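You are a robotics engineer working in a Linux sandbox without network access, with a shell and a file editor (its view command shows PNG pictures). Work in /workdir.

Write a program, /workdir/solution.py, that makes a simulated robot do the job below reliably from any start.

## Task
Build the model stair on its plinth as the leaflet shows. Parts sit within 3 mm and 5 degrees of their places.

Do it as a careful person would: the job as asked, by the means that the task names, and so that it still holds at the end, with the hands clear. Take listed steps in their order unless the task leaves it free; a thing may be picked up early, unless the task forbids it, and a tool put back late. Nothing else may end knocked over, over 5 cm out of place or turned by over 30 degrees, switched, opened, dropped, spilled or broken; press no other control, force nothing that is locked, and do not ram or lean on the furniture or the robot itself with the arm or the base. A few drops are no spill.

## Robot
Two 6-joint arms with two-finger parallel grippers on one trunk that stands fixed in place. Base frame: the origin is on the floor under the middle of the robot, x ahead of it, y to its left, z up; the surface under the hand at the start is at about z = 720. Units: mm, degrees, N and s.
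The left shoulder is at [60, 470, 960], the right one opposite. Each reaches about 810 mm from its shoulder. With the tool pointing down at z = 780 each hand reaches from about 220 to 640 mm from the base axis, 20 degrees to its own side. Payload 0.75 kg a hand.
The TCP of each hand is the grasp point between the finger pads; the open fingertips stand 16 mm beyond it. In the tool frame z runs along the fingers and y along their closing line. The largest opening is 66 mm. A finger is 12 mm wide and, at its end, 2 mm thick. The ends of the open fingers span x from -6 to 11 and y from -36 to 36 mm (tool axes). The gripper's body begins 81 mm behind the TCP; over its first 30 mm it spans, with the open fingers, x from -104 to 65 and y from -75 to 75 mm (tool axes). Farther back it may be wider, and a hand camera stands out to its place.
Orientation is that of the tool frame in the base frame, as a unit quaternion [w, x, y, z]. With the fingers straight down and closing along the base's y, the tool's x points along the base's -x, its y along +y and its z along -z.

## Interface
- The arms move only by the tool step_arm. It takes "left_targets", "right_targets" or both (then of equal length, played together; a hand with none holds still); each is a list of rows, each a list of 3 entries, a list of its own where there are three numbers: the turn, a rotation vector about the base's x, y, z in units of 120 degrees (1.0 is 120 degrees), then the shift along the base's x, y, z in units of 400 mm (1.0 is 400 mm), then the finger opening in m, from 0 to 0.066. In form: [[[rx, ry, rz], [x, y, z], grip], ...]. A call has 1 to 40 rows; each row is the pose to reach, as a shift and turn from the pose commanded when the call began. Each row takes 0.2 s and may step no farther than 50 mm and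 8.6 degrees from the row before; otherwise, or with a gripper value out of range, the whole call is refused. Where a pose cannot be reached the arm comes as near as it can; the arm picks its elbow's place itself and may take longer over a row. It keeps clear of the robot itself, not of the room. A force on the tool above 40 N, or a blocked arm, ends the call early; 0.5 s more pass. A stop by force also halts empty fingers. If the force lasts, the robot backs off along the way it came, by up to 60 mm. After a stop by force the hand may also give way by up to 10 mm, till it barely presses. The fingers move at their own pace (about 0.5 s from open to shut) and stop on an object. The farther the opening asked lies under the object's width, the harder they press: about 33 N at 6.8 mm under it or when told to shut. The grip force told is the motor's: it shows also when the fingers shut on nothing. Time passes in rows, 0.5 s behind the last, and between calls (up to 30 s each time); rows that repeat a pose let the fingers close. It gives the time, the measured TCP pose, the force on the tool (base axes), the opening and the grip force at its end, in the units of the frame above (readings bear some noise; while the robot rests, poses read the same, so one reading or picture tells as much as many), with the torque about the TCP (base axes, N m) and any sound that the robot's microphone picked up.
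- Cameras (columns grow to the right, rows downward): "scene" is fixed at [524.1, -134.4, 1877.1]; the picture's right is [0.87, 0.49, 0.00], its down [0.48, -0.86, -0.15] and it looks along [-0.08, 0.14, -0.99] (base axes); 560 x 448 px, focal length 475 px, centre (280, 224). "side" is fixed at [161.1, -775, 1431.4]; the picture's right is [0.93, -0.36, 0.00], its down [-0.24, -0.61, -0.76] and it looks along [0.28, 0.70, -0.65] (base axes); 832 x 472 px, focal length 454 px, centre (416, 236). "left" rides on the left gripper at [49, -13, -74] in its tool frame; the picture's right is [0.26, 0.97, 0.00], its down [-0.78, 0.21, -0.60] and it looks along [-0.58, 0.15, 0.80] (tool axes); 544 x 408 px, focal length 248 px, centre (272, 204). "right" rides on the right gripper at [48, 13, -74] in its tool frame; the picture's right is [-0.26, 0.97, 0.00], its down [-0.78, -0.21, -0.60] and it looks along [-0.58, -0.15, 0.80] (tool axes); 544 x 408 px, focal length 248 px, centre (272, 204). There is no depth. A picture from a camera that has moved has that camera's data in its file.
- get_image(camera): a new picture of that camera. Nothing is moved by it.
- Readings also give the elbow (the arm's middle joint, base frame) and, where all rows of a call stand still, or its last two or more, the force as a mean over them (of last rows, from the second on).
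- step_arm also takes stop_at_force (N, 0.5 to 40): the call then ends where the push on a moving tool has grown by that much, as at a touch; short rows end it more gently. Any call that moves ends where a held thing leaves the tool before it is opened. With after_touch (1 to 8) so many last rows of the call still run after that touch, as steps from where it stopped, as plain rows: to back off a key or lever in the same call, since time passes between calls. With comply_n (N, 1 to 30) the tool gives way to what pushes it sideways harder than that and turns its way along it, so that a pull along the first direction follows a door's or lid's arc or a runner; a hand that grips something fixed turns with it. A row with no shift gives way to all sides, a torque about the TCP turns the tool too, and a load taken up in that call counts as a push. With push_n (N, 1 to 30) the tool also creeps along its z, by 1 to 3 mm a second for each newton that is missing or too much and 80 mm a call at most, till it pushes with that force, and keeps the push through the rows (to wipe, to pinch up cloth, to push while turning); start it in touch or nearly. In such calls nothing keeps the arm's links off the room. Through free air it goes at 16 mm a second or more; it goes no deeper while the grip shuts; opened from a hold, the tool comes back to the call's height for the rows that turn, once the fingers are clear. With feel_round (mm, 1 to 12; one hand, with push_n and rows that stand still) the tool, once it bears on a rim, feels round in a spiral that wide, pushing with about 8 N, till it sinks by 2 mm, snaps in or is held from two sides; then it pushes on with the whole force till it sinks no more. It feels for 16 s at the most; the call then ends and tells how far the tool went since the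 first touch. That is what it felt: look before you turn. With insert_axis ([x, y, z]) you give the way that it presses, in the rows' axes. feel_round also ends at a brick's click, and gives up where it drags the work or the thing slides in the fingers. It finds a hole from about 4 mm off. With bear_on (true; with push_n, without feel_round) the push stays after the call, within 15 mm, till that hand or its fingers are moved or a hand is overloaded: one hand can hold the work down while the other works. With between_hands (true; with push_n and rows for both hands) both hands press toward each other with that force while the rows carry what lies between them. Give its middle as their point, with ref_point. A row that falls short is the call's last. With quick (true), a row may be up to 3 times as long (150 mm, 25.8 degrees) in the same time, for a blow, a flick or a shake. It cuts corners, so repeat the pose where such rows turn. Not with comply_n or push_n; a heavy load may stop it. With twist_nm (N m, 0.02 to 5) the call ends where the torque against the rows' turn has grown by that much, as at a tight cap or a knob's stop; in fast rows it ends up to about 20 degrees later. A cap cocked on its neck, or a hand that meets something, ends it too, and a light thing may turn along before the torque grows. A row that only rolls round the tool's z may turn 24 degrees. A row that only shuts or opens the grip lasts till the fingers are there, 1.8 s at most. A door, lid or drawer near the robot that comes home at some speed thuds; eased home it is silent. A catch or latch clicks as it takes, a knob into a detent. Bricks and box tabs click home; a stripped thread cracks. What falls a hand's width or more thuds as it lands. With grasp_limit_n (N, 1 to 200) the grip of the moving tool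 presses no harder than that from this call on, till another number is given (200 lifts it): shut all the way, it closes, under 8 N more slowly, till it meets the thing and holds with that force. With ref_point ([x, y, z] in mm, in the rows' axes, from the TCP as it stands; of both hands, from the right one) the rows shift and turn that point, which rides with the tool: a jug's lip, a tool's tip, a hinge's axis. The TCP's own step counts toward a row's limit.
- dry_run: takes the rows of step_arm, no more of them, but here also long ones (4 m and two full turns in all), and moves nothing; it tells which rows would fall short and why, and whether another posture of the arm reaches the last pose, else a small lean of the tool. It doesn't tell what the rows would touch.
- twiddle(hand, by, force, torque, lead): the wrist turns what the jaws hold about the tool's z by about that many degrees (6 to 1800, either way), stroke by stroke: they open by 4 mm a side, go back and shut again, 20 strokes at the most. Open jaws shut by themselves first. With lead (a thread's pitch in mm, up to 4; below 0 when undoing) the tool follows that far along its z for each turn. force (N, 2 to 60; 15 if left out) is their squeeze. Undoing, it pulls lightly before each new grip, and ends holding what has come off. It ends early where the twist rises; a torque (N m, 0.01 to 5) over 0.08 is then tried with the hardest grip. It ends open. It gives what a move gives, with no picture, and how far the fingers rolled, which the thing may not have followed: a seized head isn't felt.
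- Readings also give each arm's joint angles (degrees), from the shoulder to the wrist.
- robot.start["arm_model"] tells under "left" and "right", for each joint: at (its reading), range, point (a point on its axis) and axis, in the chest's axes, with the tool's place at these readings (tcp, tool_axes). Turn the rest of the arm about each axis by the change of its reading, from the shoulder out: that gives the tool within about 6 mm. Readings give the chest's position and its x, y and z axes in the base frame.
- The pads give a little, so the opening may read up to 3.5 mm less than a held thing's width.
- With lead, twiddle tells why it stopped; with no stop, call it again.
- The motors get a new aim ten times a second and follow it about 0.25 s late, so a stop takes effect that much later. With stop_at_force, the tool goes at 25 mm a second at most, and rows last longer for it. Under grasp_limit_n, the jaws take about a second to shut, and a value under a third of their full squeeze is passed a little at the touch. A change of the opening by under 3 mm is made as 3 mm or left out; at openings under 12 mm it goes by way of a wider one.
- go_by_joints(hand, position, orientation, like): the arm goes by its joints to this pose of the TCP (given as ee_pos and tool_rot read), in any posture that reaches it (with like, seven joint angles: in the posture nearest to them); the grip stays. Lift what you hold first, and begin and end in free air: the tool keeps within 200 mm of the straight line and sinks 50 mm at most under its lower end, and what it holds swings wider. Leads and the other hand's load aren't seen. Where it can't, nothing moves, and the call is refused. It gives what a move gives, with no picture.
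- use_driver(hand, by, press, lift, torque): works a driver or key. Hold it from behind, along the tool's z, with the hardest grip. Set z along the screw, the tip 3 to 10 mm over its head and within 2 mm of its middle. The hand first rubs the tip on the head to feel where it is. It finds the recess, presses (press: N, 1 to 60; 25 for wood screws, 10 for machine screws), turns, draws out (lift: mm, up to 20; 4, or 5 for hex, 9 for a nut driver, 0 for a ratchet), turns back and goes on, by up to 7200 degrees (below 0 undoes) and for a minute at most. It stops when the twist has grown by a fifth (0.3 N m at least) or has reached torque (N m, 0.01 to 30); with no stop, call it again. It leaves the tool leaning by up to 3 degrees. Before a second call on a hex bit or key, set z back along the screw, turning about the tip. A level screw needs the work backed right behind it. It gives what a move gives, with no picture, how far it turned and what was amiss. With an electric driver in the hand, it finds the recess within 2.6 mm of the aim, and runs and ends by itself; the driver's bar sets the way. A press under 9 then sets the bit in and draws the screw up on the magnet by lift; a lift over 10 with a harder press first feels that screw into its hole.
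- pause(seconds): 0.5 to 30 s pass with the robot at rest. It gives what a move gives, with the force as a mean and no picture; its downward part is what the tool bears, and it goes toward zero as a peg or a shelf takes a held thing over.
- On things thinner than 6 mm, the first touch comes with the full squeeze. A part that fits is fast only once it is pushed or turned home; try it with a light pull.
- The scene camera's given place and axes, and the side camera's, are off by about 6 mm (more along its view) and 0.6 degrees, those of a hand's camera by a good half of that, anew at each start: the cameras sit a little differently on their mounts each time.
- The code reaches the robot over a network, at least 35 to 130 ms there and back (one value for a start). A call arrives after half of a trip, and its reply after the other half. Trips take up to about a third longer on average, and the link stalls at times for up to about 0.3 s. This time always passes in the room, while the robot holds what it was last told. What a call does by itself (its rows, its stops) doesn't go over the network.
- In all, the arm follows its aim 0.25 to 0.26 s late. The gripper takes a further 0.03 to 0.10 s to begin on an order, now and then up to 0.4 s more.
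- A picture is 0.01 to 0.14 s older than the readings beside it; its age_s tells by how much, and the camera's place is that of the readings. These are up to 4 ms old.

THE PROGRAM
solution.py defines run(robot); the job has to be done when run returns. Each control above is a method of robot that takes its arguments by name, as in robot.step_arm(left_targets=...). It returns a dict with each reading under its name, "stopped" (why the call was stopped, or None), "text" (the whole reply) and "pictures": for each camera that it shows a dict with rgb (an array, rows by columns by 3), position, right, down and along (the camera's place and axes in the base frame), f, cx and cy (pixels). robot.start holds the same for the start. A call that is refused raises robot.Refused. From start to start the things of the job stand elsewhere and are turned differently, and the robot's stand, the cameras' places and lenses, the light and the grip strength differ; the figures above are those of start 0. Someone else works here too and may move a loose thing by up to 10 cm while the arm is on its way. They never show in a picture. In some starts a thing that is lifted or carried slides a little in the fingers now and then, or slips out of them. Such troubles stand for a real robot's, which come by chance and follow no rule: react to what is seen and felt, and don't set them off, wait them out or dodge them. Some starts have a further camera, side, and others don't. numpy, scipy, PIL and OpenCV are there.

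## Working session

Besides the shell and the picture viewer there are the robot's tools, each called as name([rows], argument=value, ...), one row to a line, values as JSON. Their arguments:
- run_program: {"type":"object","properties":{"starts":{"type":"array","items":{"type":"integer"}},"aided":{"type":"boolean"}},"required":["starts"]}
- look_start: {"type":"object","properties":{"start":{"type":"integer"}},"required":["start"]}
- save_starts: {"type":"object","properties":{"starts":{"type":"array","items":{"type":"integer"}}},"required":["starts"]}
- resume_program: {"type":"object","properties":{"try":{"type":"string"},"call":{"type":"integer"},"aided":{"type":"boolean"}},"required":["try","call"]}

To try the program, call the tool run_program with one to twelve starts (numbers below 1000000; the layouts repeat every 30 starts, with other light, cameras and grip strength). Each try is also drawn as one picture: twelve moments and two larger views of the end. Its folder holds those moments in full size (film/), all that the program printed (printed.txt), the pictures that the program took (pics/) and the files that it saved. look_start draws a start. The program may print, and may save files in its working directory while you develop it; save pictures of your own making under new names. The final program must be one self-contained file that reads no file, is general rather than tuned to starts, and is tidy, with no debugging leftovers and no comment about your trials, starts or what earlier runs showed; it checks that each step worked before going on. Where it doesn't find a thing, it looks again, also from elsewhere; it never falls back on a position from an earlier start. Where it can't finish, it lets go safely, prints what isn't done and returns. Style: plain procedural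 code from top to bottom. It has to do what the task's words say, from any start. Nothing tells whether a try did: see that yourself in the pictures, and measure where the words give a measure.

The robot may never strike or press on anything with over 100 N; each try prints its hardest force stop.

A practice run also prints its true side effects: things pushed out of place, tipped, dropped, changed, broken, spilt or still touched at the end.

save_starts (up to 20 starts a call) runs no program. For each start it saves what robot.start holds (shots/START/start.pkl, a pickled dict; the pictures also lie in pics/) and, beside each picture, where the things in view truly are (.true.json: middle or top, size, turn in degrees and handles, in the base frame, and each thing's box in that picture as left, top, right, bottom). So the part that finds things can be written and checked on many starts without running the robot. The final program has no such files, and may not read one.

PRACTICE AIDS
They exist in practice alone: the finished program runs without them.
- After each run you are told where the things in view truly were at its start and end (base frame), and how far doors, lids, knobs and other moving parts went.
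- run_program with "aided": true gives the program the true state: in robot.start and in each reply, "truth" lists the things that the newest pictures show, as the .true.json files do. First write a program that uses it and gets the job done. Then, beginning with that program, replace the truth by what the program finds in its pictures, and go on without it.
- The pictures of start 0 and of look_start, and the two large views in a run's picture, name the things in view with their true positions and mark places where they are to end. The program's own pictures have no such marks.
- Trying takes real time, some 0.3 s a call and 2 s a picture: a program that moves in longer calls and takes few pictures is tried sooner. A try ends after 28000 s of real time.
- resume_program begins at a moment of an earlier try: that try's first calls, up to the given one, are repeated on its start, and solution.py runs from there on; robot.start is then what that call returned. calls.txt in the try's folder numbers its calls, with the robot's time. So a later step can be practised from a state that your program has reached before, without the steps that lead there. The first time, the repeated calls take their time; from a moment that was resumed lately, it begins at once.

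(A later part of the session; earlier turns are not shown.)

```bash
cd /workdir; wc -l src/*.py; awk '/STATE handrail/{p=1} p' runs/055_start164/log.txt | grep -v '#' | grep -vE 'wider None|travel|posts' | cut -c1-220 | head -220
```

```text
   228 src/a_geom.py
   224 src/b_arm.py
   182 src/c_kit.py
   207 src/d_see.py
   369 src/e_plan.py
   420 src/f_look.py
   487 src/g_job.py
  2117 total
[913 1833|1813] STATE handrail call 913
[917 1847|1824] inspect V11 handrail [0.61 0.6  0.33 0.32 0.32 0.31] [ 0. -0. -7.] [-150.  -57.    9.] TRUE None
[917 1847|1825] PLAN handrail 0 0 0 left at [ 0. -2.  6.] dir [ 0.  -0.5 -0.9] cl [-1.  0. -0.]
[921 1867|1830]    wider handrail 0.81 0.81 [ 0.9  -2.87  4.42 -0.35  0.39 -0.25]
[927 1876|1833]   seen handrail [ 0.66 -3.1   5.6  -0.96  1.14 -0.16]
[928 1878|1834]   closed 14.8 for 15.8 tool moved [-0.77  0.38  1.18  0.06  0.08 -0.07]
[930 1880|1836]   in hand [-1.24 -0.19  2.71 -0.29  0.27 -0.21] 14.8
[930 1880|1836] PLAN handrail 0.12 0 0 left at [-0. -2.  9.] dir [ 0.  -0.5 -0.9] cl [-1.  0. -0.]
[934 1897|1848]    wider handrail 0.58 0.6 [-0.44 -0.38 -2.94  1.13 -0.95  0.62]
[934 1897|1858]   at 0.58 [ 0.69  1.05 67.7   1.31 -0.51  0.74]
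[937 1910|1865]    wider handrail 0.62 0.64 [-0.24  2.05 -1.77  0.11 -0.76  0.43]
[937 1910|1865]   at 0.62 [-0.95 -1.74 57.5  -0.21 -0.68  0.22]
[941 1916|1869]   lower 0 42.35 0 h 38.09 off [-0.62  0.13 37.34  0.43  0.18 -0.11] F [-10.0, 3.5, -3.0]
[944 1918|1872]    wider handrail 0.58 0.58 [-0.27  0.21 -0.44  8.4  -0.13  0.32]
[944 1918|1872]   lower 0 30.09 0 h 36.83 off [-1.06  2.38 21.    8.72  0.19  0.32] F [19.8, -8.3, -2.5]
[947 1925|1877]    wider handrail 0.6 0.6 [-0.18 -3.39 -0.3   8.9  -0.67 -0.55]
[947 1925|1877]   lower 1 28.83 0 h 36.87 off [-0.86  5.2  19.9   9.34  0.11 -0.47] F [-1.6, 1.5, -4.5]
[951 1937|1884]    wider handrail 0.58 0.58 [-0.12  0.78 -2.92  6.71 -0.35 -0.  ]
[951 1937|1884]   lower 2 28.87 0 h 36.81 off [-0.99  2.45 25.26  6.44  0.   -0.03] F [-10.8, 4.8, -1.9]
[955 1948|1890]    wider handrail 0.54 0.54 [-0.03 -0.45 -3.17  7.6  -0.05 -0.14]
[955 1948|1890]   lower 3 28.81 0 h 34.72 off [ 0.78  2.79 21.43  7.38  0.39 -0.14] F [23.9, -8.5, -7.0]
[958 1953|1896]    wider handrail 0.62 0.62 [ 0.09 -0.53  0.93  0.06  0.01  0.1 ]
[958 1953|1896]   at 0.62 [ 3.06  6.   50.1   0.13  0.46  0.66]
[961 1957|1900]    wider handrail 0.59 0.59 [ 0.09  0.15  0.39  0.08 -0.    0.05]
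[961 1957|1900]   at 0.59 [ 4.75  6.98 48.95  0.25  0.13  0.6 ]
[965 1963|1904]   lower 0 40.69 0 h 40.12 off [ 5.84  7.3  39.9  -0.13  0.09  0.66] F [18.4, -4.9, -2.7]
[968 1966|1906]   lower 0 33.12 0 h 34.0 off [ 4.78  8.47 32.26  1.    0.41  0.71] F [-10.0, 7.2, -0.2]
[971 1969|1909]   lower 0 26.0 0 h 31.44 off [ 7.59  9.07 29.88  0.9   0.26  0.74] F [13.0, -1.3, 0.2]
[974 1972|1911]   lower 1 23.44 0 h 28.8 off [ 7.62 11.71 26.12  1.53  0.56  0.89] F [-12.3, 7.4, 3.3]
[977 1980|1917]   lower 2 20.8 0 h 28.55 off [ 9.92 14.56 27.87 -0.39 -0.13  1.26] F [0.2, 3.6, 2.3]
[980 1989|1923]   lower 3 20.55 0 h 29.17 off [10.83 14.75 27.96 -0.71  0.16  1.29] F [21.0, -3.8, -0.4]
[983 1992|1928]    wider handrail 0.61 0.61 [ 0.05 -0.13  0.5  -0.   -0.19  0.11]
[983 1992|1929]   at 0.61 [ 7.1  10.48 51.04  0.3   0.08  1.3 ]
[986 1996|1933]    wider handrail 0.6 0.6 [-0.08 -0.2  -0.19  0.05 -0.21  0.13]
[986 1996|1933]   at 0.6 [ 7.23  9.84 50.71 -0.1  -0.04  1.03]
[990 2003|1939]   lower 0 41.69 0 h 42.64 off [ 7.66 10.1  42.28 -0.21  0.06  0.94] F [17.5, -4.1, -2.7]
[993 2006|1943]   lower 0 35.64 0 h 39.47 off [ 7.67  9.91 39.28 -0.11 -0.22  0.87] F [4.0, 0.9, 0.8]
[996 2009|1947]   lower 0 32.47 0 h 38.76 off [ 9.31 10.65 38.19 -0.33 -0.11  0.96] F [2.3, 2.7, 2.8]
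[999 2012|1952]   lower 1 30.76 0 h 29.68 off [ 9.41 11.5  29.64  0.02  0.3   1.26] F [22.4, -4.7, -3.2]
[1002 2015|1957]   lower 0 21.68 0 h 30.88 off [ 9.93 12.11 30.07 -0.47  0.19  0.97] F [9.0, 0.3, 2.2]
[1005 2018|1962]   lower 1 22.88 0 h 31.64 off [10.15 13.57 29.95 -0.98 -0.1   1.4 ] F [19.6, -3.7, -1.2]
[1008 2026|1971]   lower 2 23.64 0 h 31.37 off [10.64 13.54 30.05 -0.76 -0.37  1.47] F [20.4, -4.2, -1.6]
[1011 2034|1982]   lower 3 23.37 0 h 31.22 off [10.94 12.81 30.04 -0.68  0.15  1.14] F [20.1, -3.8, 1.0]
[1014 2038|1989]    wider handrail 0.59 0.58 [ 0.03 -0.36  0.57  0.07  0.17 -0.09]
[1014 2038|1989]   at 0.59 [ 3.38  7.36 51.04  0.36  0.35  0.57]
[1017 2041|1995]    wider handrail 0.58 0.58 [-0.02 -0.07  0.35  0.04 -0.31  0.2 ]
[1017 2041|1995]   at 0.58 [ 5.08  7.11 52.2   0.05  0.06  0.92]
[1021 2047|2001]   lower 0 44.43 0 h 46.54 off [ 6.    8.34 46.5  -0.02  0.05  0.5 ] F [-9.8, 6.1, 0.3]
[1024 2050|2005]   lower 0 39.54 0 h 46.35 off [ 8.61  9.25 45.51 -0.49  0.02  0.76] F [-0.2, 4.0, 2.8]
[1027 2053|2010]    wider handrail 0.58 0.58 [ 0.01 -0.26  0.32  0.06  0.06 -0.04]
[1027 2053|2010]   at 0.58 [ 4.52  6.88 48.51  0.54  0.42  0.61]
[1030 2056|2015]    wider handrail 0.59 0.59 [-0.01 -0.26  0.3   0.02 -0.39  0.24]
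[1030 2056|2016]   at 0.59 [ 5.5   6.65 54.39  0.11  0.05  0.82]
[1034 2063|2022]   lower 0 41.89 0 h 41.83 off [ 5.58  8.04 41.45  0.21  0.41  0.61] F [-17.7, 10.9, 0.7]
[1037 2066|2026]   lower 0 34.83 0 h 38.66 off [ 7.51  8.79 38.65 -0.   -0.02  0.77] F [-17.4, 10.7, 3.7]
[1040 2069|2030]   lower 0 30.66 0 h 31.73 off [ 7.68 10.43 31.44 -0.17  0.01  1.34] F [3.5, 3.1, 0.1]
[1043 2072|2041]   lower 0 23.73 0 h 31.87 off [ 7.66 10.71 31.18 -0.4  -0.1   0.88] F [13.5, -0.8, 2.0]
[1046 2076|2046]   lower 1 23.87 0 h 31.34 off [ 9.05 11.09 30.62 -0.42 -0.35  1.03] F [20.0, -3.9, 2.0]
[1049 2083|2055]   lower 2 23.34 0 h 31.79 off [ 9.7  12.1  30.43 -0.79 -0.55  1.44] F [20.0, -3.1, 0.3]
[1052 2091|2065]   lower 3 23.79 0 h 31.36 off [ 9.18 11.84 30.33 -0.59 -0.74  1.33] F [1.0, 5.9, 2.1]
[1055 2095|2071]    wider handrail 0.57 0.56 [ 0.07 -0.49  0.53 -0.    0.04  0.06]
[1055 2095|2071]   at 0.57 [ 3.4   6.57 47.53  0.46  0.33  0.76]
[1058 2099|2076]    wider handrail 0.58 0.58 [ 0.02  0.01  0.3   0.12  0.08 -0.06]
[1058 2099|2077]   at 0.58 [ 5.02  6.5  48.95  0.09  0.43  0.5 ]
[1062 2104|2084]   lower 0 37.73 0 h 45.32 off [ 6.43  7.89 44.69 -0.36 -0.04  0.8 ] F [-0.2, 4.4, 3.0]
[1066 2109|2092] PLAN handrail 1.12 0 0 left at [ 0. -6. 14.] dir [ 0.  -0.9 -0.4] cl [-1.  0. -0.] -> right at [  1. -42.   8.] dir [0.9 0.5 0. ] cl [-0.  0. -1.]
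[1072 2129|2105]    wider handrail 0.58 0.59 [ 0.11 -0.31 -0.98 -0.08  0.47  0.58]
[1076 2136|2109]   seen handrail [ 0.21  0.15 -0.15  0.16  0.34  0.8 ]
[1077 2137|2109]   closed 16.0 for 17.0 tool moved [-0.17  0.17  0.3  -0.   -0.04  0.16]
[1080 2141|2112]    wider handrail 0.51 0.51 [ 0.23  0.25  0.19 -0.33 -0.22 -0.03]
[1080 2141|2112]    wider handrail 0.51 0.51 [ 0.11  0.78 -0.03 -0.35 -0.18 -0.07]
[1080 2141|2112]   in hand [ 0.27 -0.25  0.2  -0.02  0.36 -0.32] 16.0
[1080 2141|2112] PLAN handrail 1.25 0 0 right at [  1. -42.   8.] dir [0.9 0.5 0. ] cl [-0.  0. -1.]
[1086 2163|2126]    wider handrail 0.64 0.64 [ 0.02  0.06 -0.27 -0.07 -1.12  0.41]
[1086 2163|2126]   at 0.64 [ 0.47 -1.34 70.45 -0.22 -1.11  0.3 ]
[1089 2168|2130]    wider handrail 0.64 0.64 [ 0.23 -1.58  0.97 -0.04 -0.31  0.06]
[1089 2168|2130]   at 0.64 [-0.13 -0.97 48.54 -0.36  0.05  0.17]
[1093 2175|2134]   lower 0 39.24 0 h 36.58 off [-0.03  0.5  36.29 -0.17 -0.18  0.14] F [2.1, 2.8, -2.1]
[1096 2177|2136]   lower 0 28.58 0 h 24.59 off [-0.92  0.64 24.16 -0.25  0.13  0.29] F [6.2, 7.1, -4.2]
[1099 2181|2138]   lower 0 16.59 0 h 15.48 off [-0.11  0.78 15.29  0.11  0.02  0.16] F [4.6, 4.7, -1.9]
[1102 2183|2141]   lower 0 7.48 0 h 3.5 off [-0.27 -0.73  2.68 -0.48  0.22  0.05] F [1.2, 2.7, -2.1]
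[1105 2186|2145]   lower 0 -2 0 h -0.52 off [-0.31  0.53 -1.57 -0.61 -0.32  0.27] F [-4.4, -4.2, -0.9]
[1110 2193|2151]    wider handrail 0.59 0.59 [-1.48 -1.79 -0.86 -4.6  -3.65  5.39]
[1110 2193|2151] PUT handrail 0.59 [-1.28 -1.43 -0.98 -4.73 -2.46  4.56]
[1113 2210|2156]    wider handrail 0.5 0.49 [-0.42 -1.24  0.32 -4.81  0.55  0.46]
[1113 2210|2156]    wider handrail 0.5 0.49 [-1.81 -1.78  0.86 -4.84  1.15  0.14]
[1113 2210|2156] PUT handrail 0.5 [-0.06 -0.61 -1.84 -4.59  0.11  0.21]
[1115 2217|2159]    wider handrail 0.56 0.53 [-2.05  1.92  0.33  1.15  1.69  0.3 ]
[1115 2217|2159] PUT handrail 0.56 [-1.69  0.08  0.29  0.2   0.87  0.87]
[1117 2217|2161] AMISS short post
[1117 2217|2161] PUT short post 0 [0. 0. 0. 0. 0. 0.]
[1119 2222|2164]    wider short post 0.22 0.41 [ 5.97  1.96  0.69 -2.67  2.63 -1.58]
[1119 2222|2164]    wider short post 0.22 0.33 [ 1.74  9.45  5.47 -6.54  0.25  0.65]
[1119 2222|2164] PUT short post 0.22 [0. 0. 0. 0. 0. 0.]
[1121 2230|2167]    wider short post 0.51 0.51 [ 5.68 -9.47 -0.13  7.37  3.57  2.65]
[1121 2230|2168]    wider short post 0.61 0.61 [12.48 -9.15  7.38  6.61  6.64  1.74]
[1121 2230|2168] PUT short post 0.61 [ 8.78 -7.57  6.97  7.32  4.13  1.86]
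[1121 2230|2168] STATE short post call 1121
[1122 2236|2169] scene short post
[1123 2236|2172] afar V12 short post [0.24 0.19 0.13 0.11 0.11 0.11] [ 0. -0. -1.] [ 45. 106.  84.] TRUE None
[1125 2244|2178] inspect V13 short post [0.29 0.29 0.25 0.25 0.24 0.22] [ 1. -0. -4.] [ 45. 106.  83.] TRUE None
[1127 2252|2194] inspect V14 short post [0.44 0.31 0.3  0.29 0.25 0.25] [ 12. -10. 178.] [ 52. 101.  92.] TRUE None
[1127 2252|2194]    wider short post 0.55 0.56 [ 0.04  1.64 -0.15 -1.28  0.11 -0.43]
[1127 2252|2195] PLAN short post 0 0 0 left at [-2. -0. 39.] dir [-0.9 -0.  -0.5] cl [-0.  1. -0.] -> right at [ 2.  0. 95.] dir [0.9 0.  0.5] cl [ 0. -1.  0.] -> left at [-2.  0. 39.] dir [-0.8  0.  -0.6] cl [0. 1. 0.]
[1130 2274|2200]    wider short post 0.45 0.5 [ 0.19 -0.36  0.06  0.95  0.36  2.03]
[1130 2274|2201]    wider short post 0.45 0.51 [ 1.02 -0.5  -0.1   1.19  1.36  2.84]
[1139 2290|2205]   seen short post [-0.31  0.3   0.09  0.4   0.04  0.35]
[1140 2291|2206]   closed 19.5 for 19.8 tool moved [ 0.24 -0.31  0.01  0.03  0.02 -0.33]
[1142 2293|2210]   in hand [ 0.07  0.03 -0.04 -0.22  1.09 -0.2 ] 19.5
[1142 2293|2211] PLAN short post 0.12 0 0 left at [-2. -0. 39.] dir [-0.9 -0.  -0.5] cl [-0.  1. -0.]
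[1147 2305|2227]    wider short post 0.52 0.52 [ 0.13 -0.1  -0.4  -0.17 -0.25 -0.17]
[1147 2305|2232]   at 0.52 [ 0.51  1.72 43.43 -0.71  0.9  -0.29]
[1150 2314|2242]    wider short post 0.51 0.51 [ 3.63 -0.34 -4.82 -0.43  1.34  0.33]
[1150 2314|2242]    wider short post 0.51 0.5 [ 3.65 -0.42 -4.99 -0.5   1.3   0.67]
[1150 2314|2247]   at 0.51 [ 1.22 -0.01 19.15  0.16  1.16  0.93]
[1154 2325|2259]   lower 0 13.57 0 h 14.8 off [ 0.37 -1.66 14.8  -0.26 -0.22 -0.01] F [4.8, -5.2, -3.0]
[1157 2328|2263]   lower 0 7.8 0 h 8.98 off [ 0.03 -0.91  8.98 -0.05 -0.05  0.24] F [4.7, -4.3, -2.9]
[1160 2331|2268]   lower 0 0.98 0 h 3.95 off [ 0.83 -1.36  3.95 -0.07 -0.42  0.15] F [2.4, -1.3, -2.6]
[1163 2333|2271]   lower 0 -2 0 h -1.16 off [ 0.85 -1.12 -1.16 -0.23 -0.32  0.12] F [-0.6, 0.3, 0.2]
[1168 2339|2277]    wider short post 0.59 0.59 [ 3.36 -1.17 -3.44  0.42  1.12  4.3 ]
[1168 2339|2277] PUT short post 0.59 [ 3.2  -0.83 -0.72  0.17  0.82  3.93]
[1172 2355|2282]    wider short post 0.59 0.59 [-1.28  0.86 -0.68 -0.62 -1.11  0.4 ]
[1172 2355|2282] PUT short post 0.59 [-0.18  0.18 -0.89  0.1  -0.16  0.13]
[1174 2355|2284] AMISS spindle 2
[1174 2355|2284] PUT spindle 2 0 [0. 0. 0. 0. 0. 0.]
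[1176 2362|2287]    wider spindle 2 0.24 0.26 [-0.11 -0.29 -0.08 -0.57  0.27 -0.  ]
[1176 2362|2287]    wider spindle 2 0.24 0.3 [ 1.17 -0.92  0.49 -0.49  0.75 -0.08]
[1176 2362|2287] PUT spindle 2 0.24 [0. 0. 0. 0. 0. 0.]
[1179 2376|2291]    wider spindle 2 0.5 0.5 [ 3.54 -0.25  0.22  0.68  2.26  0.21]
[1179 2376|2291]    wider spindle 2 0.63 0.63 [4.7  2.08 2.81 1.6  3.46 1.83]
[1179 2376|2291] PUT spindle 2 0.63 [5.71 5.09 4.44 0.49 3.44 2.08]
[1179 2376|2291] AMISS handrail
[1179 2376|2291] PUT handrail 0 [ 0. -0. -0.  0.  0.  0.]
[1181 2380|2294]    wider handrail 0.51 0.51 [-10.29  -0.91  -1.12  -1.42  -1.     6.22]
[1181 2380|2294]    wider handrail 0.51 0.51 [-10.21  -0.33  -4.82  -3.47  -4.07   8.42]
[1181 2380|2294] PUT handrail 0.51 [-9.67 -0.52 -0.08 -1.03  1.25  4.75]
[1183 2388|2297]    wider handrail 0.06 0.06 [-0.85 -0.48 -0.57 -0.08  0.21 -0.89]
[1183 2388|2297]    wider handrail 0.06 0.39 [ -4.37 -14.76   0.12 -20.93  -2.7   12.55]
[1183 2388|2297] PUT handrail 0.06 [ 0. -0. -0.  0.  0.  0.]
[1183 2388|2297] STATE spindle 2 call 1183
[1184 2395|2299] scene spindle 2
[1185 2395|2301] afar V15 spindle 2 [0.15 0.02 0.01 0.01 0.01 0.01] [ 2.  4. -0.] [ 43.  24. 125.] TRUE None
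[1187 2404|2305] inspect V16 spindle 2 [0. 0. 0. 0. 0. 0.] [0. 5. 0.] [ 43.  23. 125.] TRUE None
[1187 2404|2305] sweep spindle 2 [42.  24.3 24.6]
[1189 2410|2310] afar V17 spindle 2 [0.28 0.27 0.25 0.25 0.24 0.24] [ 55. -88. -88.] [198. -53.   6.] TRUE None
[1190 2417|2311] sweep spindle 2 [60.  0.  0.]
[1192 2422|2315] afar V18 spindle 2 [0.22 0.2  0.19 0.18 0.16 0.16] [  34. -107. -107.] [ 251. -284.    6.] TRUE None
[1195 2438|2320] inspect V19 spindle 2 [0. 0. 0. 0. 0. 0.] [  34. -107. -107.] [ 251. -284.    6.] TRUE None
[1197 2441|2322] inspect V20 spindle 2 [0. 0. 0. 0. 0. 0.] [-86. -32.  32.] [ 280. -320.    6.] TRUE None
[1197 2441|2322] sweep spindle 2 [-50.   0.   0.]
[1200 2454|2328] afar V21 spindle 2 [0.01 0.   0.   0.   0.   0.  ] [-2.  3. -0.] [ 43.  26. 125.] TRUE None
[1200 2454|2328] sweep spindle 2 [ 60. 210.   0.]
[1202 2462|2332] afar V22 spindle 2 [0.1  0.09 0.09 0.08 0.08 0.08] [ 84. -37. -37.] [132. 531.   6.] TRUE None
[1202 2462|2332] sweep spindle 2 [-160.    0.    0.]
[1204 2469|2337] afar V23 spindle 2 [0.01 0.   0.   0.   0.   0.  ] [-90.  -5.   5.] [-187.   34.    6.] TRUE None
[1204 2469|2337] sweep spindle 2 [-50. 210.   0.]
[1206 2476|2341] afar V24 spindle 2 [0.02 0.01 0.01 0.01 0.   0.  ] [-86.  -3. -11.] [-184.   38.    7.] TRUE None
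[1206 2476|2341] sweep spindle 2 [  60. -210.    0.]
[1209 2489|2346] afar V25 spindle 2 [0. 0. 0. 0. 0. 0.] [90. -8. -8.] [ 105. -318.    6.] TRUE None
[1209 2489|2346] sweep spindle 2 [ -50. -210.    0.]
[1211 2497|2350] afar V26 spindle 2 [0.12 0.1  0.07 0.03 0.   0.  ] [  12. -121. -115.] [-174.  484.    7.] TRUE None
[1214 2510|2356] inspect V27 spindle 2 [0.02 0.02 0.01 0.01 0.01 0.01] [ 71. -67. -67.] [-100.  590.    6.] TRUE None
[1214 2510|2356] sweep spindle 2 [-160.  210.    0.]
[1216 2519|2360] afar V28 spindle 2 [0. 0. 0. 0. 0.] [ 0. -1.  0.] [-114. -235.   67.] TRUE None
[1216 2519|2360] sweep spindle 2 [-160. -210.    0.]
[1219 2532|2366] afar V29 spindle 2 [0.01 0.   0.   0.   0.   0.  ] [ 3.  5. -0.] [-109. -233.   67.] TRUE None
[1220 2541|2368] scene spindle 2
[1221 2541|2370] afar V30 spindle 2 [0.16 0.02 0.01 0.01 0.01 0.01] [ 2.  4. -0.] [ 43.  24. 125.] TRUE None
[1224 2554|2375] inspect V31 spindle 2 [0.02 0.01 0.01 0.01 0.01 0.  ] [1. 4. 0.] [-105. -315.   67.] TRUE None
[1224 2554|2375] sweep spindle 2 [42.  24.3 24.6]
[1226 2563|2379] afar V32 spindle 2 [0.43 0.24 0.23 0.22 0.22 0.19] [  37. -104. -104.] [ 283. -318.    6.] TRUE None
[1229 2575|2382] inspect V33 spindle 2 [0. 0. 0. 0. 0. 0.] [  37. -105. -104.] [ 282. -318.    6.] TRUE None
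[1229 2575|2382] sweep spindle 2 [60.  0.  0.]
[1232 2585|2387] afar V34 spindle 2 [0.3  0.27 0.27 0.25 0.21 0.19] [-86. -33.  33.] [ 268. -295.    6.] TRUE None
[1235 2600|2391] inspect V35 spindle 2 [0. 0. 0. 0. 0. 0.] [-86. -33.  33.] [ 268. -295.    6.] TRUE None
[1235 2600|2391] sweep spindle 2 [-50.   0.   0.]
[1238 2614|2398] afar V36 spindle 2 [0. 0. 0. 0. 0. 0.] [ 1. -1.  0.] [ 41.  23. 125.] TRUE None
[1238 2614|2398] sweep spindle 2 [ 60. 210.   0.]
[1240 2622|2402] afar V37 spindle 2 [0.09 0.08 0.08 0.08 0.08 0.07] [ 62. -62.  -7.] [130. 526.   6.] TRUE None
[1240 2622|2402] sweep spindle 2 [-160.    0.    0.]
[1242 2629|2406] afar V38 spindle 2 [0. 0. 0. 0. 0. 0.] [  -7.  124. -124.] [-187.   26.    6.] TRUE None
[1242 2629|2406] sweep spindle 2 [-50. 210.   0.]
[1244 2635|2409] afar V39 spindle 2 [0.02 0.   0.   0.   0.   0.  ] [   7. -127.  -94.] [-12. 347.  14.] TRUE None
[1244 2635|2409] sweep spindle 2 [  60. -210.    0.]
[1247 2647|2416] afar V40 spindle 2 [0.01 0.01 0.01 0.   0.   0.  ] [-0.  2.  0.] [-112. -234.   66.] TRUE None
[1247 2647|2416] sweep spindle 2 [ -50. -210.    0.]
[1249 2655|2420] afar V41 spindle 2 [0.05 0.04 0.   0.   0.   0.  ] [-77. -42.  45.] [-80. 381.   8.] TRUE None
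[1249 2655|2420] sweep spindle 2 [-160.  210.    0.]
[1252 2672|2424] afar V42 spindle 2 [0. 0. 0. 0. 0.] [-0. -0. -0.] [-110. -234.   66.] TRUE None
[1252 2672|2424] sweep spindle 2 [-160. -210.    0.]
[1255 2687|2431] afar V43 spindle 2 [0.01 0.   0.   0.   0.   0.  ] [2. 4. 0.] [-111. -234.   66.] TRUE None
[1256 2696|2433] scene spindle 2
[1257 2696|2435] afar V44 spindle 2 [0.16 0.01 0.01 0.01 0.   0.  ] [ 2.  4. -0.] [ 44.  24. 125.] TRUE None
[1259 2704|2440] inspect V45 spindle 2 [0.09 0.03 0.01 0.01 0.   0.  ] [-23. -13.  45.] [ 78. -69.  91.] TRUE None
[1259 2704|2440] sweep spindle 2 [42.  24.3 24.6]
[1261 2710|2443] afar V46 spindle 2 [0.07 0.07 0.06 0.06 0.05 0.05] [  38. -104. -104.] [ 290. -221.    6.] TRUE None
[1261 2710|2443] sweep spindle 2 [60.  0.  0.]
[1263 2717|2447] afar V47 spindle 2 [0.18 0.17 0.16 0.14 0.13 0.13] [  28. -111. -111.] [ 194. -218.    6.] TRUE None
[1266 2733|2454] inspect V48 spindle 2 [0. 0. 0. 0. 0. 0.] [-87. -29.  29.] [ 296. -168.    6.] TRUE None
[1266 2733|2454] sweep spindle 2 [-50.   0.   0.]
[1269 2747|2460] afar V49 spindle 2 [0.06 0.04 0.04 0.02 0.   0.  ] [  33. -134.  -82.] [ 44. -31. 139.] TRUE None
[1269 2747|2460] sweep spindle 2 [ 60. 210.   0.]
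[1271 2752|2464] afar V50 spindle 2 [0.15 0.14 0.11 0.1  0.1  0.09] [89. 11. 11.] [ 195. -521.    6.] TRUE None
[1274 2766|2468] inspect V51 spindle 2 [0. 0. 0. 0. 0. 0.] [89. 11. 11.] [ 195. -521.    6.] TRUE None
[1274 2766|2468] sweep spindle 2 [-160.    0.    0.]
[1277 2779|2473] afar V52 spindle 2 [0.04 0.04 0.04 0.03 0.03 0.03] [-53.  90. -90.] [278. -99.   6.] TRUE None
[1277 2779|2473] sweep spindle 2 [-50. 210.   0.]
[1279 2784|2477] afar V53 spindle 2 [0.05 0.05 0.03 0.03 0.01 0.  ] [-84. -10. -13.] [-185.   39.    7.] TRUE None
[1279 2784|2477] sweep spindle 2 [  60. -210.    0.]
[1282 2796|2482] afar V54 spindle 2 [0.01 0.   0.   0.   0.   0.  ] [-79.  52. -52.] [   4. -366.   21.] TRUE None
[1282 2796|2482] sweep spindle 2 [ -50. -210.    0.]
[1284 2804|2486] afar V55 spindle 2 [0.2  0.18 0.17 0.07 0.03 0.02] [ -16.  113. -120.] [-198.  486.    7.] TRUE None
[1287 2822|2491] inspect V56 spindle 2 [0. 0. 0. 0. 0. 0.] [ -15.  113. -121.] [-203.  485.    8.] TRUE None
[1287 2822|2491] sweep spindle 2 [-160.  210.    0.]
[1289 2829|2495] afar V57 spindle 2 [0.05 0.03 0.02 0.02 0.02 0.  ] [ 4. -9. -0.] [ 50.  28. 125.] TRUE None
[1289 2829|2496] sweep spindle 2 [-160. -210.    0.]
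[1292 2842|2502] afar V58 spindle 2 [0.01 0.   0.   0.   0.   0.  ] [2. 5. 0.] [-111. -234.   66.] TRUE None
[1293 2852|2504] FINISHED ['spindle 2', 'handrail', 'lower cap', 'upper cap']
```

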